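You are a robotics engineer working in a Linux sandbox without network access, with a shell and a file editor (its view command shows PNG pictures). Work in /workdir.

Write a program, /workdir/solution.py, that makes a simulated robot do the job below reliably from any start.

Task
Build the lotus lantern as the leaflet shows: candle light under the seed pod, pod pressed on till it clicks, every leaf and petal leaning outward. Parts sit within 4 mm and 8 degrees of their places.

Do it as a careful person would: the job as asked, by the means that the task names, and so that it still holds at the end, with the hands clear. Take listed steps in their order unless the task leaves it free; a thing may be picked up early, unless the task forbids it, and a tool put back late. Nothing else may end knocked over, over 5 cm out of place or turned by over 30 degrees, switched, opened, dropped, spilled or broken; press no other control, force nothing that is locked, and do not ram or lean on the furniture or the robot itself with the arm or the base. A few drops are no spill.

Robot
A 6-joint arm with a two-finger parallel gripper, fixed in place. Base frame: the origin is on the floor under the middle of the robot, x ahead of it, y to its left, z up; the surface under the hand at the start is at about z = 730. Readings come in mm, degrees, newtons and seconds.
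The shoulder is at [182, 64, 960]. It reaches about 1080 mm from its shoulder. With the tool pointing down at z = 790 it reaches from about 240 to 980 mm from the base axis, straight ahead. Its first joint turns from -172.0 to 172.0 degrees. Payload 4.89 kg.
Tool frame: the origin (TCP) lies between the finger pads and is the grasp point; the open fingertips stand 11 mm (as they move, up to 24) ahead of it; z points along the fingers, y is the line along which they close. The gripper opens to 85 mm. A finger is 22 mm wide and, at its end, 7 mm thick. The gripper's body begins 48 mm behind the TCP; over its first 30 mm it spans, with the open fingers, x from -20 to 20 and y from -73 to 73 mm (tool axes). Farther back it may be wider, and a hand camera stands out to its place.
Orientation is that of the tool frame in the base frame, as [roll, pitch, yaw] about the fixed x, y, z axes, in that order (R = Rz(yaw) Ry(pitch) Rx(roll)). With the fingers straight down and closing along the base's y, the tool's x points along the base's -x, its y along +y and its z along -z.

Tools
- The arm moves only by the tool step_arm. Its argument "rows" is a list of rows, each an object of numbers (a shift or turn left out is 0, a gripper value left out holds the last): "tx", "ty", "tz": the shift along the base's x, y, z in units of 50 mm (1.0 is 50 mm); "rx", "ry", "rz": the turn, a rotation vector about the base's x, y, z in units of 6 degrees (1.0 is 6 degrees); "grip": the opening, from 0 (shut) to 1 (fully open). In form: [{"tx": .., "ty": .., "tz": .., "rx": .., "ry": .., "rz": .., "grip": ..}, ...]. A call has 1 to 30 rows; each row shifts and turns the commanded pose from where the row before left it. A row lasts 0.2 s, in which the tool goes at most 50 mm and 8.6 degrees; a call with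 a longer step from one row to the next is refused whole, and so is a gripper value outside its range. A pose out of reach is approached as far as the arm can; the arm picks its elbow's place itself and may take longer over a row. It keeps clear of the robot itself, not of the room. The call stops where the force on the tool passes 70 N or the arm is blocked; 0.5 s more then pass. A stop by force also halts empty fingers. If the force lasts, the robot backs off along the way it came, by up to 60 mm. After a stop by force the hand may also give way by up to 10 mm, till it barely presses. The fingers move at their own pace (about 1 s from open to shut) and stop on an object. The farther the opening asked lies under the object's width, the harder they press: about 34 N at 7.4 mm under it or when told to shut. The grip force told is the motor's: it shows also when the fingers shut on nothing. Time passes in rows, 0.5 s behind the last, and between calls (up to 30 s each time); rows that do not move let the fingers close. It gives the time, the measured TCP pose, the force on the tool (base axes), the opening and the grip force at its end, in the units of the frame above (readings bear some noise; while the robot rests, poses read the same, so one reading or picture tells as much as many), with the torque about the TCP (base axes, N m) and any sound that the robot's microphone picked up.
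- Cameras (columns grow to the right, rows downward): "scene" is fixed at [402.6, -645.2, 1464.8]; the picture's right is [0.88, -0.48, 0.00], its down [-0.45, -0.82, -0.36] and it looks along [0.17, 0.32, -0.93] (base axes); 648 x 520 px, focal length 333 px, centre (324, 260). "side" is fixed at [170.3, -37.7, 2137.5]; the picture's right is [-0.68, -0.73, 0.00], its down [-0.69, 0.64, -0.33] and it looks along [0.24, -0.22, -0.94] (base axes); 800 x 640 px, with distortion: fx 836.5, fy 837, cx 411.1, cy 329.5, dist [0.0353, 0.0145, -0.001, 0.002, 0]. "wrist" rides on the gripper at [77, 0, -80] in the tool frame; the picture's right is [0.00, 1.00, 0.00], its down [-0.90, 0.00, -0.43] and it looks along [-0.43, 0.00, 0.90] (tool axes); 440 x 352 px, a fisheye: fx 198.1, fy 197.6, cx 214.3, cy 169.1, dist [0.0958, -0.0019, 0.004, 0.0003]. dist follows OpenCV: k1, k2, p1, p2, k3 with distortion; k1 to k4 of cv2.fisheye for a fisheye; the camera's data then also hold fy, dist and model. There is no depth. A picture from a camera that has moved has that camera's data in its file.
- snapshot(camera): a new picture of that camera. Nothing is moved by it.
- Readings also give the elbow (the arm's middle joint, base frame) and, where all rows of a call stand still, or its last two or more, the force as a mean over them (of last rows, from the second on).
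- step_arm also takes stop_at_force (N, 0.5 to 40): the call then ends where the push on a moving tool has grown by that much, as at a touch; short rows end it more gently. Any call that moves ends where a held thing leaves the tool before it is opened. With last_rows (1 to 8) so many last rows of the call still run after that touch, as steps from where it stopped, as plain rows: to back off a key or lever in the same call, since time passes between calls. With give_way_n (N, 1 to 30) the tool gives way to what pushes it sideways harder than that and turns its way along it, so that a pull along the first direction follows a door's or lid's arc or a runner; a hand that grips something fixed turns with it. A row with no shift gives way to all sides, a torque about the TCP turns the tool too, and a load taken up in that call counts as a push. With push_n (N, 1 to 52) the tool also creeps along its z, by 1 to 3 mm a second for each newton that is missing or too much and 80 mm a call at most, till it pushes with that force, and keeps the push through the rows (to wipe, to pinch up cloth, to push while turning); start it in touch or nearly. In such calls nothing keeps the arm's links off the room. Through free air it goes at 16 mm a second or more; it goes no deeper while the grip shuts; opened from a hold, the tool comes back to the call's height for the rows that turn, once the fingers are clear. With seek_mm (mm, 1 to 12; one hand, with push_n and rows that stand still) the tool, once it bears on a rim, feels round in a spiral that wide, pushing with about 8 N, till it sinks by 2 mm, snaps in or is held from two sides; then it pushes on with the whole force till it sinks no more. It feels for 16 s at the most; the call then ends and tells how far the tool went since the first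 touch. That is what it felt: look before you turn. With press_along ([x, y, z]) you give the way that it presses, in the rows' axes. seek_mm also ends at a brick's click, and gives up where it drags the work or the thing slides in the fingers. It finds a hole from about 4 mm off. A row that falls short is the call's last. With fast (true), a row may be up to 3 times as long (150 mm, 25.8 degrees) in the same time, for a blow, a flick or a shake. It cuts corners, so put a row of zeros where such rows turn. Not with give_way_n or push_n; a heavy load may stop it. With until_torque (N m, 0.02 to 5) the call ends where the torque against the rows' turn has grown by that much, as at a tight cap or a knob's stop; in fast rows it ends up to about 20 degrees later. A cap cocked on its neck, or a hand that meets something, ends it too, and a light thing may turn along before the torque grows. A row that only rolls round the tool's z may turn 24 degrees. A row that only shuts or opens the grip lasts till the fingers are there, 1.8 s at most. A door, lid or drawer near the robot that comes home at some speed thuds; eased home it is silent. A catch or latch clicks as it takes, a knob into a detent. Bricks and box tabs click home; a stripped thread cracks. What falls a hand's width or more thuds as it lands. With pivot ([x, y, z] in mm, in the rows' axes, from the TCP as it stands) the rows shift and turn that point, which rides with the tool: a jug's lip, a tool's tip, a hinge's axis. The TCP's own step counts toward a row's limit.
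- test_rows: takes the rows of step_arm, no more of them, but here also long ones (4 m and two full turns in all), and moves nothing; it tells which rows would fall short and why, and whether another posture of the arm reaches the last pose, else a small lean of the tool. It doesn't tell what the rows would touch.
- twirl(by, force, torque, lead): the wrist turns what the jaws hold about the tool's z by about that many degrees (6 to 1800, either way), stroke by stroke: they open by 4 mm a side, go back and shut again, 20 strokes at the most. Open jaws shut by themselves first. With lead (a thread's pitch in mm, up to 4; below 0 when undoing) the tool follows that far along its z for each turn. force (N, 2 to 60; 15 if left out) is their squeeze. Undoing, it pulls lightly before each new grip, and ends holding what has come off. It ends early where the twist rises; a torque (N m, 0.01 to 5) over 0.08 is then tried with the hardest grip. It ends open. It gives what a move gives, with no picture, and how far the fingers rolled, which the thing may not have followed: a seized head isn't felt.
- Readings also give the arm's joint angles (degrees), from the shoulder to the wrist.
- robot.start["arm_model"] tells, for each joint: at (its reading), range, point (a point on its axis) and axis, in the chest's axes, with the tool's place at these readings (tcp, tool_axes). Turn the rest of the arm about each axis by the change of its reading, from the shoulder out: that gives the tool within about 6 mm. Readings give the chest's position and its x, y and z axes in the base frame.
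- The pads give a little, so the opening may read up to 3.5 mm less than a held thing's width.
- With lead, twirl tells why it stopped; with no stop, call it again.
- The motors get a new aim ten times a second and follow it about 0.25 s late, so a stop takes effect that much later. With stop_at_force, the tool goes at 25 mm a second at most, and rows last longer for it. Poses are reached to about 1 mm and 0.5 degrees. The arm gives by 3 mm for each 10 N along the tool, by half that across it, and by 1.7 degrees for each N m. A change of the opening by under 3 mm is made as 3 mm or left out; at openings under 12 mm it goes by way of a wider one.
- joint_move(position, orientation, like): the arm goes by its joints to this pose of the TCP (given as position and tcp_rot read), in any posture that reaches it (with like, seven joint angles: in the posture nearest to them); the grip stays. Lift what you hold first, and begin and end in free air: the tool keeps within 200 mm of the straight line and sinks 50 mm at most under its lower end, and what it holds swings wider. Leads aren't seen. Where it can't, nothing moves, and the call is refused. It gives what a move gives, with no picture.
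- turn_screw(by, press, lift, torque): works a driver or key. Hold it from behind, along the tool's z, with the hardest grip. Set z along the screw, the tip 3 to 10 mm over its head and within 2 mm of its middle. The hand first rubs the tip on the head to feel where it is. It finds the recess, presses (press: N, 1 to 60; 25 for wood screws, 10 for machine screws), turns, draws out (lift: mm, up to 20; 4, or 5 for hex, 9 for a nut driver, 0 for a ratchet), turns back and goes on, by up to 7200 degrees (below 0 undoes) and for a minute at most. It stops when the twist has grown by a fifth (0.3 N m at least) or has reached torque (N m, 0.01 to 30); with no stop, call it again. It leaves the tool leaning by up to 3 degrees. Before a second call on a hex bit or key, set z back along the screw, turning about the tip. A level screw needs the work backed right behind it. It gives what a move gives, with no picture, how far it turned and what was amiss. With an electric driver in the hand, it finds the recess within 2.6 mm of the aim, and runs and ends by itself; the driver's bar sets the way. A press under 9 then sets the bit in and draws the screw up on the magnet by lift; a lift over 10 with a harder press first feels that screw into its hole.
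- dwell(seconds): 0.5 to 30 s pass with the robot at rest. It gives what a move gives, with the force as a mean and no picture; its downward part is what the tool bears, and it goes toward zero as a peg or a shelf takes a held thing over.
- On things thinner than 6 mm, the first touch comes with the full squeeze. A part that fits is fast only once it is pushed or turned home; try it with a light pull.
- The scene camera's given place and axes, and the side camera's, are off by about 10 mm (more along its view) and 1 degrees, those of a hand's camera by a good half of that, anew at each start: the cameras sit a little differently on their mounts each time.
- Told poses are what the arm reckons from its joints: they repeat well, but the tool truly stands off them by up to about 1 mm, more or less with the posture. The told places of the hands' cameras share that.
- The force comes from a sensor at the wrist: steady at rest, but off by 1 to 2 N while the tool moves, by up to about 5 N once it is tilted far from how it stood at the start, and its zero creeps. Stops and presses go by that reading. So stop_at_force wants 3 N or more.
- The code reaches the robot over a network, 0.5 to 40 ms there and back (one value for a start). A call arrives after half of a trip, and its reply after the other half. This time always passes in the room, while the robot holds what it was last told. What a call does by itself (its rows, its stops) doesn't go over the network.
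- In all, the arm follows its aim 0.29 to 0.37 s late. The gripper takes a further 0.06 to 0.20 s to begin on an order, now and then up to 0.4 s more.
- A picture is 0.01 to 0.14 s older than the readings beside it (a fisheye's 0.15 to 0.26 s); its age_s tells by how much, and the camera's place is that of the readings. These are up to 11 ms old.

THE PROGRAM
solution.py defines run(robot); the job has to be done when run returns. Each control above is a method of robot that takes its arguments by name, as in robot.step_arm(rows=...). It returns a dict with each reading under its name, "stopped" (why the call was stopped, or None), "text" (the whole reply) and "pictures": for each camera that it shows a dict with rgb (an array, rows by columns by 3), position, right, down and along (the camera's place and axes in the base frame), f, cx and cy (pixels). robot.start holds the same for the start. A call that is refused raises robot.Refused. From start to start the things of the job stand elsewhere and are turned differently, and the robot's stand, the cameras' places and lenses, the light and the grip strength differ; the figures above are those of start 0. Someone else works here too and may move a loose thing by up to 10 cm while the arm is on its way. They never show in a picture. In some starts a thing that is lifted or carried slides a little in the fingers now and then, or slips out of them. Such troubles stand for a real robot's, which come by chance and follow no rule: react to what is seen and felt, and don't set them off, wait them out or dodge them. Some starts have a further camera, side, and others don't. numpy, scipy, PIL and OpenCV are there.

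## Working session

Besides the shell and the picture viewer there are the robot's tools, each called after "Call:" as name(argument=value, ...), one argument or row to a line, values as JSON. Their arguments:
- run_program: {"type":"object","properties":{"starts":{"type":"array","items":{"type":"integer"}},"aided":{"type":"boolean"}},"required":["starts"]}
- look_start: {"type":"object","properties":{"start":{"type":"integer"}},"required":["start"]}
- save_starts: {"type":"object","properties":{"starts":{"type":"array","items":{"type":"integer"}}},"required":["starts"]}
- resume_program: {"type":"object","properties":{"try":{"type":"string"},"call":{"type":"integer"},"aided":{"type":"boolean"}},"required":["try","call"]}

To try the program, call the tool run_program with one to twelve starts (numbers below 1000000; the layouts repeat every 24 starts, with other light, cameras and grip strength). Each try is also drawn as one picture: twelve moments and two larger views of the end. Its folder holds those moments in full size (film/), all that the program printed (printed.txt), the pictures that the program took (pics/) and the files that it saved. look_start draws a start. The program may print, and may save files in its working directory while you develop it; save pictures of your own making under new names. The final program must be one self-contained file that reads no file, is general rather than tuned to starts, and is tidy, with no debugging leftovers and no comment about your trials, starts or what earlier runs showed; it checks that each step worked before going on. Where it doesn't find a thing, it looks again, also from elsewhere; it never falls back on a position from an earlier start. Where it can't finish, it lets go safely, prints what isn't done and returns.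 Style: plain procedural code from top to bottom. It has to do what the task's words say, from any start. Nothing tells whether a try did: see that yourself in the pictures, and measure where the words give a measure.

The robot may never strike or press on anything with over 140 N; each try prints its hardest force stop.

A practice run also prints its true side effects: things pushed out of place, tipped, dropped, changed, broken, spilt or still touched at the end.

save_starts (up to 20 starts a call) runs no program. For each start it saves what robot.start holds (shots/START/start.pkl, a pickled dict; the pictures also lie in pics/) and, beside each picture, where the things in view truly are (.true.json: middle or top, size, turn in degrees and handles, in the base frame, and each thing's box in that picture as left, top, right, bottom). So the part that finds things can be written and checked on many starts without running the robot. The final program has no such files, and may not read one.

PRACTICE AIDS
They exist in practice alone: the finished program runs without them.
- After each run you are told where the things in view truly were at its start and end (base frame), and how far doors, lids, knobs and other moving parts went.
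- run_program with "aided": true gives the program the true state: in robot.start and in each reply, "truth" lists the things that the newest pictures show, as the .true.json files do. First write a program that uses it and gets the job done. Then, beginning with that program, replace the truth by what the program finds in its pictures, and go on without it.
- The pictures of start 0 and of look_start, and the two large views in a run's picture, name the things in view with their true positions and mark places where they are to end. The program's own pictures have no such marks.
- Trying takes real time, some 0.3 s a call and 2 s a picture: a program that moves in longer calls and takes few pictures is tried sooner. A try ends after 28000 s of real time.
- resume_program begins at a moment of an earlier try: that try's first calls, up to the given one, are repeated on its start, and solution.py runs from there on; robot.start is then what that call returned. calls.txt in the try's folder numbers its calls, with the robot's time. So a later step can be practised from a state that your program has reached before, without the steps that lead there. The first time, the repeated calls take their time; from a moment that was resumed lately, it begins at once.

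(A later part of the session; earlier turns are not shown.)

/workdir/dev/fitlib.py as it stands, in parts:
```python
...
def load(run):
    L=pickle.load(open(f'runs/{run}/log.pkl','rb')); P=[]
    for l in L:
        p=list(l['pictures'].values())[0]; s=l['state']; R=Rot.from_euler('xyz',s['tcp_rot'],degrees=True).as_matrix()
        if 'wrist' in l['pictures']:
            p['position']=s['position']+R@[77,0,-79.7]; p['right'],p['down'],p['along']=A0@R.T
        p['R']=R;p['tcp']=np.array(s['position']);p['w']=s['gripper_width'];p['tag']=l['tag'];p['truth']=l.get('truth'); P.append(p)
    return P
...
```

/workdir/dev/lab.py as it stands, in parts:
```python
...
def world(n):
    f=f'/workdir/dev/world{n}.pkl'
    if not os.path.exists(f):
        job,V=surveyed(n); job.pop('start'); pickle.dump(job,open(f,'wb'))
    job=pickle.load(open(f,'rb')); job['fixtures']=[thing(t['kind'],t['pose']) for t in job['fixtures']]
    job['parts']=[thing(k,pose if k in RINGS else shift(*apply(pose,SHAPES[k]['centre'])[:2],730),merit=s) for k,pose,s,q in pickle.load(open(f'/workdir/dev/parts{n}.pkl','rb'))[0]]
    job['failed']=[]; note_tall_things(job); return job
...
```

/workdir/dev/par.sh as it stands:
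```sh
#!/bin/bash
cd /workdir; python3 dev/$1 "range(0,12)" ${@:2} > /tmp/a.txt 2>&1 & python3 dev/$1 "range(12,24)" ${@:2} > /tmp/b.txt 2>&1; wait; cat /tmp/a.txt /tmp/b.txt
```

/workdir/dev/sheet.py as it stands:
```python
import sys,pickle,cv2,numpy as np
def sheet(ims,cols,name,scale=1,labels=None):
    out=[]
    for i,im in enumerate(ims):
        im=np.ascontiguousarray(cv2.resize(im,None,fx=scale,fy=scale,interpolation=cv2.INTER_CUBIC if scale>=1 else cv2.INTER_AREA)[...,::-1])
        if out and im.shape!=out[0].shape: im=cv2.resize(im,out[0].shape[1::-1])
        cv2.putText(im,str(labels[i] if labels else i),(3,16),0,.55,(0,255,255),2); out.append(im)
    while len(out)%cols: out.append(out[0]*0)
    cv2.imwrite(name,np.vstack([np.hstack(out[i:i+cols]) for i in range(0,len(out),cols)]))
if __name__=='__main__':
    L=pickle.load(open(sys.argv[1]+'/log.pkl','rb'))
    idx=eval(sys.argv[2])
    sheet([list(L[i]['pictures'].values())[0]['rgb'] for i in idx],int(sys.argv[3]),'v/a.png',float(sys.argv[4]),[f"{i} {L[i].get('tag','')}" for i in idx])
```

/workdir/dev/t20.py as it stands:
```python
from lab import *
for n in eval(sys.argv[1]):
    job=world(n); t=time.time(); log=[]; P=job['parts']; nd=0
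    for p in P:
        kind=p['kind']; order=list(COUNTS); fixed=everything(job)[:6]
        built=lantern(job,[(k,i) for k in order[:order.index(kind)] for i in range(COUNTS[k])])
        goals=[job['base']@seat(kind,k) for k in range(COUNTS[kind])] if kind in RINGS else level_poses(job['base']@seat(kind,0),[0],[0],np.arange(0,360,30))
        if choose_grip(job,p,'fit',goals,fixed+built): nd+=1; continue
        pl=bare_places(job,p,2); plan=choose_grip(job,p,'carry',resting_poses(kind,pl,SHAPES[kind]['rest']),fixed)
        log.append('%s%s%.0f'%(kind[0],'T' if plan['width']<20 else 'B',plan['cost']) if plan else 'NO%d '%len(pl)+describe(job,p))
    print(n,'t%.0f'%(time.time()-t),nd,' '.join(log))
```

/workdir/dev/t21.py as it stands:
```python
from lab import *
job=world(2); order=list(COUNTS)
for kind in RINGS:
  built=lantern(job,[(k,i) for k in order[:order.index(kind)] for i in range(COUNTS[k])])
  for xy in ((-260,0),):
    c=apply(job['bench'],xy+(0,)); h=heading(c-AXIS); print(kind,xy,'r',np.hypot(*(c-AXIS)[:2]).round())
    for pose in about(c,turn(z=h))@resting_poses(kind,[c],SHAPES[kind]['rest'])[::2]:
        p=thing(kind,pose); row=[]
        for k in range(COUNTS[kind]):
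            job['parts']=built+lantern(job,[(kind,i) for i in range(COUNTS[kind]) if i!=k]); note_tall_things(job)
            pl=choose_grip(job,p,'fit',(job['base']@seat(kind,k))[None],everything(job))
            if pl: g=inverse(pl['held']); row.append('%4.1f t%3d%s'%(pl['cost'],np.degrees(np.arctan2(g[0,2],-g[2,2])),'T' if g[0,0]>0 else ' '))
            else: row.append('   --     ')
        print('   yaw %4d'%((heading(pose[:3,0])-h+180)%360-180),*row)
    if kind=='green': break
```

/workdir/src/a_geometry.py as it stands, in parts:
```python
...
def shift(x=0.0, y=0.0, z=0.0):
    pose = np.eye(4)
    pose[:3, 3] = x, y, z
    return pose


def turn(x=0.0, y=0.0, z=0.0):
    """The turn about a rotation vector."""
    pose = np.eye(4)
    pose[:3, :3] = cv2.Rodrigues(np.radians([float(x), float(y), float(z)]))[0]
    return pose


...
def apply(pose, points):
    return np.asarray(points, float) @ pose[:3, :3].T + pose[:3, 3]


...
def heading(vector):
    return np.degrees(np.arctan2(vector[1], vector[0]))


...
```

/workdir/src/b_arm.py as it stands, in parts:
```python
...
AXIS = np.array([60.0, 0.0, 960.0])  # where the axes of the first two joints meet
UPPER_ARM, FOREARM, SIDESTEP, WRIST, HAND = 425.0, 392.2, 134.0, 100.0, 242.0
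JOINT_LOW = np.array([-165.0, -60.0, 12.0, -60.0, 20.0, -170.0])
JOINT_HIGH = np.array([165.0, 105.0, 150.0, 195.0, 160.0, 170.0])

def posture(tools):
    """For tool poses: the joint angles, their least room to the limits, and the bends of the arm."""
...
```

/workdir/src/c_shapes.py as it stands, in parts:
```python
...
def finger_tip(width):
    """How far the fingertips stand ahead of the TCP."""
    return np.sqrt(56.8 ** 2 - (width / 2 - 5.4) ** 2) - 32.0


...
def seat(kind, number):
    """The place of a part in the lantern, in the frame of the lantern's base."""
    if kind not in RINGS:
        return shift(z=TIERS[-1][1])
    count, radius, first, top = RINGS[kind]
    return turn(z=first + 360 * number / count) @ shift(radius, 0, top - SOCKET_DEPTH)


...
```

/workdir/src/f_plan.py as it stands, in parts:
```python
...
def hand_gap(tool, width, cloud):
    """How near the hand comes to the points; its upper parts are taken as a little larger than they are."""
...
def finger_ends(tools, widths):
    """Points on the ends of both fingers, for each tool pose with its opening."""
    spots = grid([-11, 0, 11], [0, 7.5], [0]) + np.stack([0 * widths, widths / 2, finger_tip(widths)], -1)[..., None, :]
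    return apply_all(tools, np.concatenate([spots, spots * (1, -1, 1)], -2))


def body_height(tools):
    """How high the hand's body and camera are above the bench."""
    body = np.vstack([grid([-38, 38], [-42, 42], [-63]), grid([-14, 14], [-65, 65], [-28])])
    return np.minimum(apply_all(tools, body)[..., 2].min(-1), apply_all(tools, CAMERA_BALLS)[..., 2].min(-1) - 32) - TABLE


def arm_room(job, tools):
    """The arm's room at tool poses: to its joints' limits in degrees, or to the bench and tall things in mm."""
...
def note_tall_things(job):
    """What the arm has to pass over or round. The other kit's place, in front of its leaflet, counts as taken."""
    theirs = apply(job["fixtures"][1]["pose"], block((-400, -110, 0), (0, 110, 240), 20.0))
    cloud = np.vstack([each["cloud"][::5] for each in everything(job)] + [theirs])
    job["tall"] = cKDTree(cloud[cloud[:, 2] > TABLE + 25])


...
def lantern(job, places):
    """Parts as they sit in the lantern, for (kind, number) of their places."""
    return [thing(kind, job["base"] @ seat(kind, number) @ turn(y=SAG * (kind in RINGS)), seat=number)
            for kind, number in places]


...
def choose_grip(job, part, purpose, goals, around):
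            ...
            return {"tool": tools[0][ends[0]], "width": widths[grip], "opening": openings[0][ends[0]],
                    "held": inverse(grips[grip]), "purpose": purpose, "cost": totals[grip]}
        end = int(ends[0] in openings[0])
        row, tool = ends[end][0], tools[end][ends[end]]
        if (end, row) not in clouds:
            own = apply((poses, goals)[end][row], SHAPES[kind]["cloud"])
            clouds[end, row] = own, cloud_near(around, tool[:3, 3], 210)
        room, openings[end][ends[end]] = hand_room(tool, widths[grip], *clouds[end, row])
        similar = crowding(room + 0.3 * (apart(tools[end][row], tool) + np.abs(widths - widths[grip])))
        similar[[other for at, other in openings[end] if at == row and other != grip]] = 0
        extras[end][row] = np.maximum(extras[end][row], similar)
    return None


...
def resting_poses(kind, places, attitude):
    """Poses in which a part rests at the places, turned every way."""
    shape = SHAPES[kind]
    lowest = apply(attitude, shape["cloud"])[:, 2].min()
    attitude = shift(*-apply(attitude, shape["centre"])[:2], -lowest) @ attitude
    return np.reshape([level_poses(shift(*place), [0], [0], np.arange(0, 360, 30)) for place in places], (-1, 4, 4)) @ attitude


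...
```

```bash
cd /workdir && sed -i 's/20.0, -170.0\])/20.0, -177.0])/; s/160.0, 170.0\])/160.0, 177.0])/' src/b_arm.py && time python3 dev/t21.py; time dev/par.sh t20.py
```

```text
green (-260, 0) r 593.0
   yaw    0  2.8 t 27T  2.2 t -3   2.8 t 27T  2.8 t 27T
   yaw   60  1.6 t 20T  1.6 t 20T  1.6 t 20T  1.6 t 20T
   yaw  120  1.6 t 20T  1.6 t 20T  1.6 t 20T  1.6 t 20T
   yaw -180  1.7 t 27T  1.7 t 27T  1.7 t 27T  1.7 t 27T
   yaw -120  1.6 t 20T  1.6 t 20T  1.6 t 20T  1.6 t 20T
   yaw  -60  1.6 t 20T  1.6 t 20T  1.6 t 20T  1.6 t 20T
pink (-260, 0) r 593.0
   yaw    0  5.3 t 11   5.3 t 11   5.3 t 11   6.7 t 36T  5.3 t 11   5.3 t 11   5.3 t 11   5.3 t 11 
   yaw   60  5.5 t 36T  5.5 t 36T  5.6 t 36T  5.5 t 36T  5.1 t 44T  5.5 t 36T  4.7 t 44T  8.2 t 27 
   yaw  120  5.5 t 36T  5.5 t 36T  5.6 t 36T  5.5 t 36T  5.1 t 44T  5.5 t 36T  4.7 t 44T  6.2 t 20 
   yaw -180  6.0 t 36T  6.0 t 36T  6.1 t 36T  6.0 t 36T  5.1 t 44T  6.0 t 36T  4.7 t 44T    --     
   yaw -120  5.3 t 11   5.3 t 11   5.3 t 11   5.5 t 36T  5.1 t 44T  5.3 t 11   4.7 t 44T  5.3 t 11 
   yaw  -60  5.2 t  4   5.2 t  4   5.2 t  4   5.5 t 36T  5.1 t 44T  5.2 t  4   4.7 t 44T  5.2 t  4 
white (-260, 0) r 593.0
   yaw    0  8.7 t 36T  8.7 t 36T    --       8.7 t 36T  8.7 t 36T  9.7 t 36T
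   yaw   60    --         --         --         --         --         --     
   yaw  120  7.7 t 36T  7.7 t 36T    --       7.7 t 36T  7.7 t 36T  8.7 t 36T
   yaw -180    --         --         --         --         --         --     
   yaw -120  7.3 t 36T  7.3 t 36T    --       7.3 t 36T  7.3 t 36T  8.4 t 36T
   yaw  -60  7.3 t 36T  7.3 t 36T    --       7.3 t 36T  7.3 t 36T  8.4 t 36T
Traceback (most recent call last):
  File "/workdir/dev/t20.py", line 8, in <module>
    if choose_grip(job,p,'fit',goals,fixed+built): nd+=1; continue
       ~~~~~~~~~~~^^^^^^^^^^^^^^^^^^^^^^^^^^^^^^^
  File "/workdir/src/f_plan.py", line 166, in choose_grip
    grips, widths, tools = grips[usable], widths[usable], (takes[:, usable], goals[:, None] @ grips[usable])
                                                                             ~~~~~^^^^^^^^^
TypeError: list indices must be integers or slices, not tuple
Traceback (most recent call last):
  File "/workdir/dev/t20.py", line 8, in <module>
    if choose_grip(job,p,'fit',goals,fixed+built): nd+=1; continue
       ~~~~~~~~~~~^^^^^^^^^^^^^^^^^^^^^^^^^^^^^^^
  File "/workdir/src/f_plan.py", line 166, in choose_grip
    grips, widths, tools = grips[usable], widths[usable], (takes[:, usable], goals[:, None] @ grips[usable])
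                                                                             ~~~~~^^^^^^^^^
TypeError: list indices must be integers or slices, not tuple
real	0m14.167s
user	0m13.990s
sys	0m0.132s

real	0m1.247s
user	0m2.243s
sys	0m0.138s
```

```bash
cd /workdir && cat > dev/t23.py <<'E'
from lab import *
order=list(COUNTS)
for n in (2,21,22):
  job=world(n); print('layout',n,'base r',np.hypot(*(job['base'][:3,3]-AXIS)[:2]).round())
  for kind in ('white',):
    built=lantern(job,[(k,i) for k in order[:order.index(kind)] for i in range(COUNTS[k])]); W=SHAPES[kind]['width']
    for k in range(COUNTS[kind]):
        job['parts']=built+lantern(job,[(kind,i) for i in range(COUNTS[kind]) if i!=k]); note_tall_things(job)
        S=job['base']@seat(kind,k); row=[]
        for side in (0,180):
            for tilt in (4,12,20,28,36,44,52):
                T=S@shift(*SHAPES[kind]['grip'])@turn(y=180+tilt)@turn(z=side)@shift(z=4-finger_tip(W)); a,r,_=posture(T)
                row.append('%4.0f/%3.0f'%(r,arm_room(job,T)))
            row.append('|')
        print(k,'%4d'%((heading(S[:3,0])-heading(S[:3,3]-AXIS)+180)%360-180),*row)
for kind in RINGS:
    built=lantern(job,[(k,i) for k in order[:order.index(kind)] for i in range(COUNTS[k])]); W=SHAPES[kind]['width']; print(kind)
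    S=job['base']@seat(kind,0); P=resting_poses(kind,[(0,0,TABLE)],SHAPES[kind]['rest'])[0]
    same=np.vstack([p['cloud'] for p in lantern(job,[(kind,i) for i in range(1,COUNTS[kind])])]); oth=np.vstack([p['cloud'] for p in built]+[apply(job['base'],SHAPES['base']['cloud'])])
    for side in (0,180):
      for tilt in (-12,-4,4,12,20,28,36,44,52):
        row=[]
        for off,d in ((0,3),(0,5),(-4,3),(-4,5),(-7,3),(-7,5),(4,3),(4,5),(7,3),(7,5)):
            G=shift(*SHAPES[kind]['grip'])@turn(y=180+tilt)@shift(off,0,d-finger_tip(W))@turn(z=side); T=S@G
            row.append('%4.1f %4.1f %4.1f|'%(finger_ends(P@G,np.array(W))[:,2].min()-TABLE,hand_gap(T,W,same),min(9,hand_gap(T,W,oth))))
        print(side,'%3d'%tilt,'pick %3d'%np.degrees(np.arccos(-(P@G)[2,2])),'body%3d'%body_height(P@G),*row[:6])
E
python3 dev/t23.py
```

```text
layout 2 base r 796.0
0   60   42/ 42   35/ 35   28/ 28   18/ 18    3/  3  -12/-12  -12/-12 |   42/ 42   35/ 35   28/ 28   18/ 18    3/  3  -12/-12  -12/-12 |
1  120   48/ 48   50/ 50   51/ 51   47/ 47   39/ 39   32/ 32   25/ 25 |   60/ 60   60/ 60   54/ 54   47/ 47   39/ 39   32/ 32   25/ 25 |
2 -177   10/ 10   11/ 11   11/ 11   11/ 11   10/ 10    3/  3  -11/-11 |   64/ 64   57/ 57   44/ 44   30/ 30   17/ 17    3/  3  -11/-11 |
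3 -115   58/ 58   58/ 58   50/ 50   42/ 42   34/ 34   26/ 26   18/ 18 |   58/ 58   58/ 58   50/ 50   42/ 42   34/ 34   26/ 26   18/ 18 |
4  -55   40/ 40   32/ 32   21/ 21    5/  5  -12/-12  -12/-12  -12/-12 |   40/ 40   32/ 32   21/ 21    5/  5  -12/-12  -12/-12  -12/-12 |
5    2   30/ 30   10/ 10  -12/-12  -12/-12  -12/-12  -12/-12  -12/-12 |    8/  8    8/  8  -12/-12  -12/-12  -12/-12  -12/-12  -12/-12 |
layout 21 base r 714.0
0   64   63/ 63   59/ 59   52/ 52   45/ 45   38/ 38   32/ 32   27/ 27 |   63/ 63   59/ 59   52/ 52   45/ 45   38/ 38   32/ 32   27/ 27 |
1  124   43/ 43   45/ 45   46/ 46   41/ 41   32/ 32   23/ 23   13/ 13 |   59/ 59   55/ 55   50/ 50   41/ 41   32/ 32   23/ 23   13/ 13 |
2 -172   17/ 17   17/ 17   18/ 18   18/ 18   11/ 11   -3/ -3  -18/-18 |   54/ 54   47/ 47   38/ 38   25/ 25   11/ 11   -3/ -3  -18/-18 |
3 -110   63/ 63   58/ 58   50/ 50   42/ 42   34/ 34   26/ 26   19/ 19 |   63/ 63   58/ 58   50/ 50   42/ 42   34/ 34   26/ 26   19/ 19 |
4  -50   61/ 61   55/ 55   47/ 47   39/ 39   29/ 29   17/ 17  -12/-12 |   36/ 36   33/ 33   31/ 31   28/ 28   25/ 25   17/ 17  -12/-12 |
5    6   55/ 55   45/ 45   32/ 32   14/ 14  -12/-12  -12/-12  -12/-12 |   13/ 13   12/ 12   11/ 11   10/ 10  -12/-12  -12/-12  -12/-12 |
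layout 22 base r 640.0
0   52   60/ 60   60/ 60   53/ 53   48/ 48   42/ 42   37/ 37   33/ 33 |   59/ 59   56/ 56   52/ 52   48/ 48   42/ 42   37/ 37   33/ 33 |
1  112   48/ 48   46/ 46   44/ 44   42/ 42   36/ 36   28/ 28   20/ 20 |   48/ 48   46/ 46   44/ 44   42/ 42   36/ 36   28/ 28   20/ 20 |
2  174    5/  5    5/  5    6/  6    6/  6    2/  2  -14/-14  -30/-30 |   41/ 41   34/ 34   28/ 28   17/ 17    2/  2  -14/-14  -30/-30 |
3 -122   46/ 46   43/ 43   40/ 40   37/ 37   34/ 34   26/ 26   18/ 18 |   46/ 46   43/ 43   40/ 40   37/ 37   34/ 34   26/ 26   18/ 18 |
4  -62   59/ 59   61/ 61   56/ 56   52/ 52   48/ 48   44/ 44   41/ 41 |   45/ 45   42/ 42   39/ 39   36/ 36   32/ 32   27/ 27   23/ 23 |
5   -4   66/ 66   63/ 63   54/ 54   43/ 43   31/ 31   15/ 15  -12/-12 |    3/  3    3/  3    2/  2    2/  2    1/  1    1/  1  -12/-12 |
green
0 -12 pick  30 body 47  5.7 15.0  9.0|  4.0 15.0  9.0|  3.6 15.0  9.0|  1.9 15.0  9.0|  2.1 15.0  9.0|  0.4 15.0  9.0|
0  -4 pick  38 body 42  4.7 15.0  9.0|  3.1 15.0  9.0|  2.2 15.0  9.0|  0.6 15.0  9.0|  0.3 15.0  9.0| -1.3 15.0  9.0|
0   4 pick  47 body 38  3.8 15.0  9.0|  2.5 15.0  9.0|  0.9 15.0  9.0| -0.4 15.0  9.0| -1.3 15.0  9.0| -2.6 15.0  9.0|
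0  12 pick  55 body 32  3.2 15.0  9.0|  2.1 15.0  9.0| -0.1 15.0  9.0| -1.2 15.0  9.0| -2.5 15.0  9.0| -3.7 15.0  9.0|
0  20 pick  63 body 21  2.8 15.0  9.0|  1.9 15.0  9.0| -0.8 15.0  9.0| -1.7 15.0  9.0| -3.5 15.0  9.0| -4.4 15.0  9.0|
0  28 pick  71 body 10  2.6 15.0  9.0|  1.9 15.0  9.0| -1.2 15.0  9.0| -1.9 15.0  9.0| -4.1 15.0  9.0| -4.7 15.0  9.0|
0  36 pick  78 body -1  2.6 15.0  9.0|  2.2 15.0  9.0| -1.4 15.0  9.0| -1.7 15.0  9.0| -4.3 15.0  9.0| -4.7 15.0  9.0|
0  44 pick  87 body-12  2.8 15.0  9.0|  2.7 15.0  9.0| -1.2 15.0  9.0| -1.3 15.0  9.0| -4.2 15.0  9.0| -4.3 15.0  9.0|
0  52 pick  95 body-23  3.2 15.0  9.0|  3.4 15.0  9.0| -0.7 15.0  9.0| -0.6 15.0  9.0| -3.7 15.0  9.0| -3.6 15.0  9.0|
180 -12 pick  30 body 35  5.7 15.0  9.0|  4.0 15.0  9.0|  3.6 15.0  9.0|  1.9 15.0  9.0|  2.1 15.0  9.0|  0.4 15.0  9.0|
180  -4 pick  38 body 17  4.7 15.0  9.0|  3.1 15.0  9.0|  2.2 15.0  9.0|  0.6 15.0  9.0|  0.3 15.0  9.0| -1.3 15.0  9.0|
180   4 pick  47 body  0  3.8 15.0  9.0|  2.5 15.0  9.0|  0.9 15.0  9.0| -0.4 15.0  9.0| -1.3 15.0  9.0| -2.6 15.0  9.0|
180  12 pick  55 body-18  3.2 15.0  9.0|  2.1 15.0  9.0| -0.1 15.0  9.0| -1.2 15.0  9.0| -2.5 15.0  9.0| -3.7 15.0  9.0|
180  20 pick  63 body-36  2.8 15.0  9.0|  1.9 15.0  9.0| -0.8 15.0  9.0| -1.7 15.0  9.0| -3.5 15.0  9.0| -4.4 15.0  9.0|
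180  28 pick  71 body-54  2.6 15.0  9.0|  1.9 15.0  9.0| -1.2 15.0  9.0| -1.9 15.0  9.0| -4.1 15.0  9.0| -4.7 15.0  9.0|
180  36 pick  78 body-71  2.6 15.0  9.0|  2.2 15.0  9.0| -1.4 15.0  9.0| -1.7 15.0  9.0| -4.3 15.0  9.0| -4.7 15.0  9.0|
180  44 pick  87 body-87  2.8 15.0  9.0|  2.7 15.0  9.0| -1.2 15.0  9.0| -1.3 15.0  9.0| -4.2 15.0  9.0| -4.3 15.0  9.0|
180  52 pick  95 body-102  3.2 15.0  9.0|  3.4 15.0  9.0| -0.7 15.0  9.0| -0.6 15.0  9.0| -3.7 15.0  9.0| -3.6 15.0  9.0|
pink
0 -12 pick  46 body 33 -1.3  2.2  9.0| -2.7  1.6  9.0| -4.2  2.2  9.0| -5.6  1.6  9.0| -6.4  2.8  9.0| -7.7  2.8  9.0|
0  -4 pick  53 body 28 -2.0  2.8  9.0| -3.2  1.6  9.0| -5.2  2.8  9.0| -6.4  1.6  9.0| -7.7  2.8  9.0| -8.8  2.8  9.0|
0   4 pick  62 body 18 -2.4  2.8  9.0| -3.4  2.3  9.0| -6.0  2.8  9.0| -6.9  2.3  9.0| -8.6  2.8  9.0| -9.6  2.4  9.0|
0  12 pick  70 body  6 -2.7  2.8  9.0| -3.4  2.8  9.0| -6.4  2.8  9.0| -7.1  2.8  9.0| -9.3  2.8  9.0| -9.9  2.8  9.0|
0  20 pick  78 body -5 -2.7  3.2  9.0| -3.1  2.8  9.0| -6.6  3.2  9.0| -7.0  2.8  9.0| -9.6  3.2  9.0| -10.0  2.8  9.0|
0  28 pick  86 body-16 -2.5  3.6  9.0| -2.6  2.8  9.0| -6.5  3.6  9.0| -6.6  2.8  9.0| -9.5  3.6  9.0| -9.6  2.8  9.0|
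0  36 pick  93 body-27 -2.1  3.8  9.0| -1.9  2.8  9.0| -6.1  3.8  9.0| -5.9  2.8  9.0| -9.1  3.8  9.0| -8.9  2.8  9.0|
0  44 pick 102 body-37 -1.5  3.9  9.0| -1.0  2.8  9.0| -5.4  3.9  9.0| -5.0  2.8  9.0| -8.3  3.9  9.0| -7.9  2.8  9.0|
0  52 pick 110 body-47 -0.6  3.9  9.0|  0.0  2.8  9.0| -4.4  3.9  9.0| -3.7  2.8  9.0| -7.2  3.9  9.0| -6.5  2.8  9.0|
180 -12 pick  46 body -2 -1.3  2.2  9.0| -2.7  1.6  9.0| -4.2  2.2  9.0| -5.6  1.6  9.0| -6.4  2.8  9.0| -7.7  2.8  9.0|
180  -4 pick  53 body-20 -2.0  2.8  9.0| -3.2  1.6  9.0| -5.2  2.8  9.0| -6.4  1.6  9.0| -7.7  2.8  9.0| -8.8  2.8  9.0|
180   4 pick  62 body-39 -2.4  2.8  9.0| -3.4  2.3  9.0| -6.0  2.8  9.0| -6.9  2.3  9.0| -8.6  2.8  9.0| -9.6  2.4  9.0|
180  12 pick  70 body-57 -2.7  2.8  9.0| -3.4  2.8  9.0| -6.4  2.8  9.0| -7.1  2.8  9.0| -9.3  2.8  9.0| -9.9  2.8  9.0|
180  20 pick  78 body-74 -2.7  3.2  9.0| -3.1  2.8  9.0| -6.6  3.2  9.0| -7.0  2.8  9.0| -9.6  3.2  9.0| -10.0  2.8  9.0|
180  28 pick  86 body-90 -2.5  3.6  9.0| -2.6  2.8  9.0| -6.5  3.6  9.0| -6.6  2.8  9.0| -9.5  3.6  9.0| -9.6  2.8  9.0|
180  36 pick  93 body-105 -2.1  3.8  9.0| -1.9  2.8  9.0| -6.1  3.8  9.0| -5.9  2.8  9.0| -9.1  3.8  9.0| -8.9  2.8  9.0|
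180  44 pick 102 body-119 -1.5  3.9  9.0| -1.0  2.8  9.0| -5.4  3.9  9.0| -5.0  2.8  9.0| -8.3  3.9  9.0| -7.9  2.8  9.0|
180  52 pick 110 body-130 -0.6  3.9  9.0|  0.0  2.8  9.0| -4.4  3.9  9.0| -3.7  2.8  9.0| -7.2  3.9  9.0| -6.5  2.8  9.0|
white
0 -12 pick  59 body 19 -4.7  2.9  9.0| -5.7  1.8  9.0| -8.2  2.9  9.0| -9.2  1.8  9.0| -10.8  3.2  9.0| -11.8  1.8  9.0|
0  -4 pick  68 body  7 -5.0  3.4  9.0| -5.8  2.9  9.0| -8.7  3.4  9.0| -9.5  2.9  9.0| -11.5  3.4  9.0| -12.3  2.9  9.0|
0   4 pick  76 body -4 -5.1  3.9  9.0| -5.6  2.9  9.0| -9.0  3.9  9.0| -9.5  2.9  9.0| -11.9  3.9  9.0| -12.4  2.9  9.0|
0  12 pick  84 body-16 -5.0  3.9  9.0| -5.2  3.1  9.0| -8.9  3.9  9.0| -9.1  3.1  9.0| -11.9  3.9  9.0| -12.1  3.1  9.0|
0  20 pick  92 body-27 -4.6  3.9  9.0| -4.5  3.7  9.0| -8.6  3.9  9.0| -8.5  3.7  9.0| -11.6  3.9  9.0| -11.5  3.7  9.0|
0  28 pick 100 body-38 -4.0  3.9  9.0| -3.7  3.9  9.0| -8.0  3.9  9.0| -7.6  3.9  9.0| -10.9  3.9  9.0| -10.6  3.9  9.0|
0  36 pick 107 body-48 -3.2  3.9  9.0| -2.6  3.9  9.0| -7.0  3.9  8.8| -6.4  3.9  8.8| -9.9  3.9  6.5| -9.3  3.9  6.7|
0  44 pick 116 body-56 -2.3  3.9  6.6| -1.4  3.9  6.6| -5.9  3.9  3.3| -5.0  3.9  3.3| -8.6  3.9  0.8| -7.7  3.9  0.8|
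0  52 pick 124 body-64 -1.1  3.9 -0.5| -0.0  3.9 -0.5| -4.5  3.9 -2.7| -3.3  3.9 -2.7| -6.9  3.9 -5.7| -5.8  3.9 -5.7|
180 -12 pick  59 body-35 -4.7  2.9  9.0| -5.7  1.8  9.0| -8.2  2.9  9.0| -9.2  1.8  9.0| -10.8  3.2  9.0| -11.8  1.8  9.0|
180  -4 pick  68 body-54 -5.0  3.4  9.0| -5.8  2.9  9.0| -8.7  3.4  9.0| -9.5  2.9  9.0| -11.5  3.4  9.0| -12.3  2.9  9.0|
180   4 pick  76 body-71 -5.1  3.9  9.0| -5.6  2.9  9.0| -9.0  3.9  9.0| -9.5  2.9  9.0| -11.9  3.9  9.0| -12.4  2.9  9.0|
180  12 pick  84 body-88 -5.0  3.9  9.0| -5.2  3.1  9.0| -8.9  3.9  9.0| -9.1  3.1  9.0| -11.9  3.9  9.0| -12.1  3.1  9.0|
180  20 pick  92 body-104 -4.6  3.9  9.0| -4.5  3.7  9.0| -8.6  3.9  9.0| -8.5  3.7  9.0| -11.6  3.9  9.0| -11.5  3.7  9.0|
180  28 pick 100 body-118 -4.0  3.9  9.0| -3.7  3.9  9.0| -8.0  3.9  9.0| -7.6  3.9  9.0| -10.9  3.9  9.0| -10.6  3.9  9.0|
180  36 pick 107 body-130 -3.2  3.9  9.0| -2.6  3.9  9.0| -7.0  3.9  8.8| -6.4  3.9  8.8| -9.9  3.9  6.5| -9.3  3.9  6.7|
180  44 pick 116 body-141 -2.3  3.9  6.6| -1.4  3.9  6.6| -5.9  3.9  3.3| -5.0  3.9  3.3| -8.6  3.9  0.8| -7.7  3.9  0.8|
180  52 pick 124 body-149 -1.1  3.9 -0.5| -0.0  3.9 -0.5| -4.5  3.9 -2.7| -3.3  3.9 -2.7| -6.9  3.9 -5.7| -5.8  3.9 -5.7|
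```

```bash
cd /workdir && sed -i 's/turn(y=180+tilt)/turn(y=180-tilt)/; s/for tilt in (-12,-4,4,12,20,28,36,44,52):/for tilt in ((4,12,20,28) if side==0 else (28,36,44,52)):/; s/for kind in RINGS:/for kind in ("pink","white"):/; s/(-7,3),(-7,5),(4,3),(4,5),(7,3),(7,5))/(4,3),(4,5),(7,3),(7,5))/; s/row\[:6\]/row/' dev/t23.py && python3 dev/t23.py
```

```text
layout 2 base r 796.0
0   60   48/ 48   52/ 52   51/ 51   43/ 43   35/ 35   27/ 27   18/ 17 |   48/ 48   52/ 52   51/ 51   43/ 43   35/ 35   27/ 27   18/ 17 |
1  120   46/ 46   44/ 44   41/ 41   36/ 36   28/ 28   17/ 17   -4/ -4 |   55/ 55   50/ 50   43/ 43   36/ 36   28/ 28   17/ 17   -4/ -4 |
2 -177   10/ 10    9/  9    8/  8    7/  7  -12/-12  -12/-12  -12/-12 |   58/ 58   48/ 48   36/ 36   21/ 21  -12/-12  -12/-12  -12/-12 |
3 -115   55/ 55   50/ 50   46/ 46   40/ 40   35/ 35   28/ 28   19/ 17 |   55/ 55   50/ 50   46/ 46   40/ 40   35/ 35   28/ 28   19/ 17 |
4  -55   47/ 47   53/ 53   55/ 55   48/ 48   42/ 42   35/ 29   26/ 17 |   43/ 43   44/ 44   45/ 45   45/ 45   42/ 42   35/ 29   26/ 17 |
5    2   43/ 43   54/ 54   53/ 53   40/ 40   26/ 26   13/ 13   -0/ -0 |    9/  9    9/  9    9/  9    9/  9    9/  9    8/  8   -0/ -0 |
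layout 21 base r 714.0
0   64   64/ 64   58/ 58   50/ 50   42/ 42   34/ 34   26/ 26   18/ 17 |   64/ 64   58/ 58   50/ 50   42/ 42   34/ 34   26/ 26   18/ 17 |
1  124   41/ 41   38/ 38   35/ 35   32/ 32   28/ 28   24/ 24   20/ 17 |   64/ 64   62/ 62   57/ 57   53/ 53   49/ 49   44/ 29   37/ 17 |
2 -172   16/ 16   14/ 14   13/ 13   11/ 11   10/ 10    8/  8    6/  6 |   62/ 62   66/ 66   59/ 59   50/ 50   39/ 39   26/ 26    9/  9 |
3 -110   65/ 65   58/ 58   51/ 51   43/ 43   37/ 37   30/ 29   24/ 17 |   65/ 65   58/ 58   51/ 51   43/ 43   37/ 37   30/ 29   24/ 17 |
4  -50   63/ 63   62/ 62   52/ 52   43/ 43   33/ 33   22/ 22   12/ 12 |   38/ 38   39/ 39   40/ 40   40/ 40   33/ 33   22/ 22   12/ 12 |
5    6   62/ 62   59/ 59   46/ 46   32/ 32   19/ 19    5/  5   -8/ -8 |   14/ 14   15/ 15   15/ 15   15/ 15   14/ 14    5/  5   -8/ -8 |
layout 22 base r 640.0
0   52   56/ 56   51/ 51   48/ 48   43/ 43   35/ 35   27/ 27   19/ 17 |   56/ 56   51/ 51   48/ 48   43/ 43   35/ 35   27/ 27   19/ 17 |
1  112   51/ 51   49/ 49   45/ 45   41/ 41   37/ 37   32/ 29   27/ 17 |   51/ 51   54/ 54   55/ 55   50/ 50   45/ 45   41/ 29   38/ 17 |
2  174    4/  4    4/  4    3/  3    3/  3    2/  2    1/  1    0/  0 |   48/ 48   55/ 55   63/ 63   66/ 66   59/ 59   50/ 29   41/ 17 |
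3 -122   50/ 50   54/ 54   52/ 52   46/ 46   40/ 40   34/ 29   30/ 17 |   50/ 50   54/ 54   52/ 52   46/ 46   40/ 40   34/ 29   30/ 17 |
4  -62   55/ 55   52/ 52   49/ 49   43/ 43   35/ 35   27/ 27   18/ 17 |   48/ 48   50/ 50   49/ 49   43/ 43   35/ 35   27/ 27   18/ 17 |
5   -4   58/ 58   51/ 51   38/ 38   24/ 24   10/ 10   -4/ -4  -19/-19 |    4/  4    4/  4    4/  4    4/  4    4/  4   -4/ -4  -19/-19 |
pink
0   4 pick  53 body 28 -2.0  2.8  9.0| -3.2  1.6  9.0| -5.2  2.8  9.0| -6.4  1.6  9.0|  1.2  2.8  9.0|  0.1  1.6  9.0|  3.7  2.8  9.0|  2.5  1.6  9.0|
0  12 pick  46 body 33 -1.3  2.2  9.0| -2.7  1.6  9.0| -4.2  2.2  9.0| -5.6  1.6  9.0|  1.6  2.2  9.0|  0.2  1.6  9.0|  3.7  2.2  9.0|  2.3  1.6  9.0|
0  20 pick  37 body 38 -0.5  1.6  9.0| -2.0  0.5  9.0| -2.9  1.8  9.0| -4.5  1.8  9.0|  2.0  1.6  9.0|  0.4  0.5  9.0|  3.8  1.6  9.0|  2.3  0.5  9.0|
0  28 pick  30 body 42  0.6  0.9  9.0| -1.2  0.9  9.0| -1.4  2.3  9.0| -3.2  2.3  9.0|  2.6  0.7  9.0|  0.8 -0.2  9.0|  4.1  0.7  9.0|  2.3 -0.4  9.0|
180  28 pick  30 body 32  0.6  0.9  9.0| -1.2  0.9  9.0| -1.4  2.3  9.0| -3.2  2.3  9.0|  2.6  0.7  9.0|  0.8 -0.2  9.0|  4.1  0.7  9.0|  2.3 -0.4  9.0|
180  36 pick  21 body 46  1.8  1.3  9.0| -0.1  1.3  9.0|  0.3  2.6  9.0| -1.6  2.6  9.0|  3.3  0.3  9.0|  1.4  0.3  9.0|  4.4 -0.4  9.0|  2.5 -0.4  9.0|
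180  44 pick  14 body 49  3.1  1.5  7.1|  1.2  1.5  5.9|  2.1  2.7  9.0|  0.2  2.7  8.0|  4.1  0.4  5.2|  2.1  0.4  4.0|  4.8 -0.4  3.4|  2.9 -0.4  2.4|
180  52 pick   5 body 51  4.5  1.4 -1.5|  2.6  1.4 -2.4|  4.1  2.6  0.8|  2.1  2.6 -0.2|  5.0  0.3 -3.8|  3.0  0.3 -4.7|  5.3 -0.4 -5.2|  3.3 -0.4 -6.2|
white
0   4 pick  68 body  7 -5.0  3.4  9.0| -5.8  2.9  9.0| -8.7  3.4  9.0| -9.5  2.9  9.0| -1.3  3.4  9.0| -2.1  2.9  9.0|  1.5  3.4  9.0|  0.7  2.9  9.0|
0  12 pick  59 body 19 -4.7  2.9  9.0| -5.7  1.8  9.0| -8.2  2.9  9.0| -9.2  1.8  9.0| -1.3  2.9  9.0| -2.3  1.8  9.0|  1.3  2.9  9.0|  0.3  1.8  9.0|
0  20 pick  51 body 28 -4.2  2.5  9.0| -5.4  0.5  9.0| -7.4  2.8  9.0| -8.6  1.4  9.0| -1.1  1.9  9.0| -2.3 -0.1  9.0|  1.3  1.7  9.0|  0.1 -0.3  9.0|
0  28 pick  44 body 34 -3.5 -9.6  9.0| -4.9 -11.5  9.0| -6.3 -9.9  9.0| -7.7 -11.9  9.0| -0.7 -8.6  9.0| -2.2 -10.5  9.0|  1.4 -7.5  7.2| -0.1 -9.3  7.2|
180  28 pick  44 body  1 -3.5  1.9  9.0| -4.9  1.6  9.0| -6.3  2.9  9.0| -7.7  1.6  9.0| -0.7  1.9  9.0| -2.2  1.5  9.0|  1.4  1.9  7.2| -0.1  1.5  7.2|
180  36 pick  35 body 18 -2.6  1.9  9.0| -4.2  1.9  8.7| -4.9  2.9  9.0| -6.6  2.3  9.0| -0.2  1.6  7.4| -1.9  1.0  7.3|  1.5  1.6  6.2| -0.1  0.8  6.0|
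180  44 pick  28 body 35 -1.5  1.9  5.5| -3.3  1.9  5.1| -3.4  2.9  7.4| -5.2  2.9  6.8|  0.4  1.0  3.8| -1.4  1.0  3.2|  1.8  0.3  2.3|  0.0  0.2  1.9|
180  52 pick  19 body 46 -0.3 -3.6  2.5| -2.2 -3.6  2.3| -1.7 -1.6  4.7| -3.5 -1.6  4.1|  1.1 -6.7  0.4| -0.8 -6.7  0.4|  2.1 -8.6 -0.7|  0.2 -8.6 -0.8|
```

```bash
cd /workdir && sed -i 's/similar = crowding(room + 0.3/similar = crowding(max(room, -1.2) + 0.3/' src/f_plan.py && sed -i "s/goals=\[job\['base'\]@seat(kind,k) for k in range(COUNTS\[kind\])\]/goals=np.array([job['base']@seat(kind,k) for k in range(COUNTS[kind])])/" dev/t20.py && time python3 dev/t21.py | tail -14; time dev/par.sh t20.py
```

```text
pink (-260, 0) r 593.0
   yaw    0  5.3 t 11   5.3 t 11   5.3 t 11   6.7 t 36T  5.3 t 11   5.3 t 11   5.3 t 11   5.3 t 11 
   yaw   60  4.9 t 44T  4.9 t 44T  4.9 t 44T  5.5 t 36T  5.1 t 44T  4.9 t 44T  4.7 t 44T  6.7 t 36 
   yaw  120  4.9 t 44T  4.9 t 44T  4.9 t 44T  5.5 t 36T  5.1 t 44T  4.9 t 44T  4.7 t 44T  6.2 t 20 
   yaw -180  4.9 t 44T  4.9 t 44T  4.9 t 44T  6.0 t 36T  5.1 t 44T  4.9 t 44T  4.7 t 44T  7.5 t 36 
   yaw -120  4.9 t 44T  4.9 t 44T  4.9 t 44T  5.5 t 36T  5.1 t 44T  4.9 t 44T  4.7 t 44T  5.3 t 11 
   yaw  -60  4.9 t 44T  4.9 t 44T  4.9 t 44T  5.5 t 36T  5.1 t 44T  4.9 t 44T  4.7 t 44T  5.2 t  4 
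white (-260, 0) r 593.0
   yaw    0  7.7 t 11   7.7 t 11   8.8 t 11   7.7 t 11   7.7 t 11   7.7 t 11 
   yaw   60    --         --         --         --         --         --     
   yaw  120  7.7 t 36T  7.7 t 36T    --       7.7 t 36T  7.7 t 36T  8.7 t 36T
   yaw -180    --         --         --         --         --         --     
   yaw -120  7.3 t 11   7.3 t 11   8.3 t 11   7.3 t 11   7.3 t 11   7.3 t 11 
   yaw  -60  7.0 t 11   7.0 t 11   8.1 t 11   7.0 t 11   7.0 t 11   7.0 t 11 
0 t6 15 pT3 pB2 wB5 wB2 wB12
1 t6 13 pT2 pB7 pT4 pB2 wB2 wT2 wB1
2 t6 12 gT4 pB2 pB2 pB5 pT5 wB14 wB2 wB2
3 t6 14 gB1 NO2 green(233,-280,z13 r1041 roll0) pB8 wT2 wT2 wB6
4 t7 16 gB9 pT2 wB10 NO2 white(-192,-53,z6 r541 roll0)
5 t8 11 gB1 gB1 gB10 pT3 NO2 white(69,-393,z5 r1000 roll-1) wB2 wB2 wB2 wT2
6 t6 13 pT3 pB1 wB1 wT2 NO2 white(35,-111,z7 r763 roll0) wT2 wB1
7 t6 10 NO2 green(215,-292,z13 r1044 roll0) pB1 pB1 NO2 pink(0,191,z19 r629 roll6) pB2 pB7 pB1 wB2 wT2 wT4
8 t6 12 gT2 gB11 pB2 pT4 wB4 wB2 wB2 wT3
9 t6 11 gB1 gB5 gB13 pB2 NO2 pink(-14,191,z19 r621 roll-1) wB2 wT2 wB2 wT2
10 t7 8 gB14 NO2 green(194,-362,z14 r1068 roll0) pT2 pB10 pT2 pT4 pB2 wB3 wT3 wT2 wB2 wT2
11 t8 15 gB3 pB1 pB2 wB4 wT2
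12 t6 12 gT3 pB3 pB10 pT4 wB2 NO2 white(61,-394,z5 r999 roll0) wT3 NO2 white(227,-244,z6 r1025 roll0)
13 t6 9 gT7 gT4 pB5 pT3 pB4 pB2 pT2 pT2 wB2 wT2 wB9
14 t7 12 gB4 pT3 pT4 pB1 pT3 wB6 wT2 wB4
15 t7 12 pT5 pB4 pT2 wB2 wB1 wB4 wB2 pB2
16 t6 13 gB13 wB2 wB12 wT2 NO2 white(-14,-135,z6 r776 roll-1) NO2 white(92,-166,z22 r883 roll-16) wB6
17 t7 11 pB2 pB4 pB3 pB1 wB2 wT2 wB1 wT2 wT5
18 t7 11 gT4 gB1 gT2 NO2 green(131,-407,z12 r1052 roll1) pT4 wB6 wT3 wT2 wB2
19 t6 12 NO2 green(89,-416,z13 r1064 roll0) pB4 pT3 wB2 wB2 wB2 wT5 wB5
20 t6 10 pT2 pB1 pB11 pT2 pT4 wB5 wB2 wB2 wB3 NO2 white(173,-337,z5 r1070 roll0)
21 t5 11 NO2 green(214,-281,z13 r1059 roll1) pB5 pB3 pB5 wT2 wT3 wT2 wB1 wT5
22 t7 13 gB2 gB1 pB1 pT5 wT5 wB1 wT4
23 t5 11 gT6 NO2 green(138,-396,z14 r1052 roll0) pT4 pT2 pB1 pB1 wB7 wT2 wT3
real	0m16.810s
user	0m16.678s
sys	0m0.075s

real	1m17.410s
user	2m29.136s
sys	0m2.810s
```

```bash
cd /workdir && df -h . | tail -1; du -sh runs; ls runs/008_start12 runs/008_start12/pics | head -40; du -sh runs/008_start12/pics; python3 - <<'E'
import pickle,cv2,glob,numpy as np
L=pickle.load(open('/workdir/runs/008_start12/log.pkl','rb')); F=sorted(glob.glob('/workdir/runs/008_start12/pics/*wrist.*g')); print(len(L),len(F))
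print([np.abs(cv2.imread(f)[...,::-1].astype(int)-L[0]['pictures']['wrist']['rgb']).max() for f in F[:3]]); print(L[0]['text'][:300], L[0]['pictures']['wrist'].keys())
E
head -5 runs/008_start12/calls.txt | cut -c1-200; grep -h -E "z[0-9-]|home|lift" runs/006_start72/out.txt | head -12 | cut -c1-170
```

```text
/dev/vda        252G  2.4G   79G   3% /
842M	runs
runs/008_start12:
calls.txt
film
film.png
log.pkl
out.txt
pics
printed.txt
solution.py
start.pkl

runs/008_start12/pics:
000_scene.json
000_scene.png
000_side.json
000_side.png
000_wrist.json
000_wrist.png
002_wrist.json
002_wrist.png
004_wrist.json
004_wrist.png
007_wrist.json
007_wrist.png
009_wrist.json
009_wrist.png
012_wrist.json
012_wrist.png
014_wrist.json
014_wrist.png
016_wrist.json
016_wrist.png
019_wrist.json
019_wrist.png
022_wrist.json
022_wrist.png
024_wrist.json
024_wrist.png
026_wrist.json
026_wrist.png
7.1M	runs/008_start12/pics
21 21
[np.int64(248), np.int64(0), np.int64(255)]
taken dict_keys(['position', 'right', 'down', 'along', 'f', 'cx', 'cy', 'fy', 'dist', 'model', 'age_s', 'rgb'])
1 2.5 s step_arm
2 2.6 s snapshot
3 4.4 s step_arm
4 4.5 s snapshot
5 6.9 s step_arm
lift 9.8 [612.3, -64.7, 812.1] [180.0, 0.0, 180.0] err [0.4 0.5 0.3] [ 0.06 -0.13 -0.14] [-0.01, 0.03, -0.01] 54.4 42.6  []
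lift 11.3 [612.1, -64.7, 821.0] [180.0, 0.0, 180.0] err [0.2 0.5 0.2] [-0.23  0.06 -0.41] [0.01, 0.01, -0.01] 54.4 41.7  []
   z13 15.0 [612.3, -64.9, 817.1] [180.0, 0.0, 180.0] err [0.4 0.3 0.3] [ 0.09 -0.05  0.  ] [0.02, 0.05, 0.01] 54.4 41.8  []
   z11.8 16.2 [612.3, -64.7, 815.9] [180.0, 0.0, 180.0] err [0.4 0.5 0.3] [0.04 0.03 0.23] [0.05, 0.02, 0.01] 54.4 41.5  []
   z10 17.6 [612.3, -64.7, 814.0] [180.0, 0.0, 180.0] err [0.4 0.5 0.2] [ 0.12 -0.03  0.23] [0.0, 0.02, 0.0] 54.4 41.3  []
   z13 22.9 [612.2, -64.8, 816.6] [180.0, 0.1, 180.0] err [ 0.3 -0.1 -0.2] [0.09 0.04 0.29] [-0.05, -0.02, 0.02] 54.4 41.5  []
   z11.8 24.1 [612.4, -64.8, 815.6] [180.0, 0.0, 180.0] err [ 0.5 -0.1  0. ] [0.26 0.11 0.22] [-0.03, 0.06, 0.02] 54.4 41.5  []
   z10 25.5 [612.2, -65.0, 813.9] [180.0, 0.0, 180.0] err [ 0.3 -0.3  0.1] [0.19 0.06 0.33] [0.0, 0.04, 0.0] 54.4 41.9  []
   z13 30.7 [612.1, -65.5, 816.8] [179.8, 0.0, 179.9] err [0.2 0.2 0. ] [0.16 1.28 0.99] [0.12, -0.03, -0.06] 54.4 41.9  []
   z11.8 31.9 [612.3, -65.3, 815.9] [179.9, 0.0, 179.9] err [0.4 0.4 0.3] [0.33 0.63 0.47] [0.05, 0.04, -0.04] 54.4 42.0  []
   z10 33.4 [612.2, -65.5, 813.9] [180.0, 0.0, 180.0] err [0.3 0.2 0.1] [0.26 0.08 0.26] [0.01, 0.05, -0.02] 54.4 41.9  []
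   z13 38.6 [612.2, -64.4, 816.8] [-179.9, 0.0, 180.0] err [ 0.3 -0.2  0. ] [ 0.29 -1.18  0.57] [-0.05, 0.02, 0.03] 54.4 42.1  []
```

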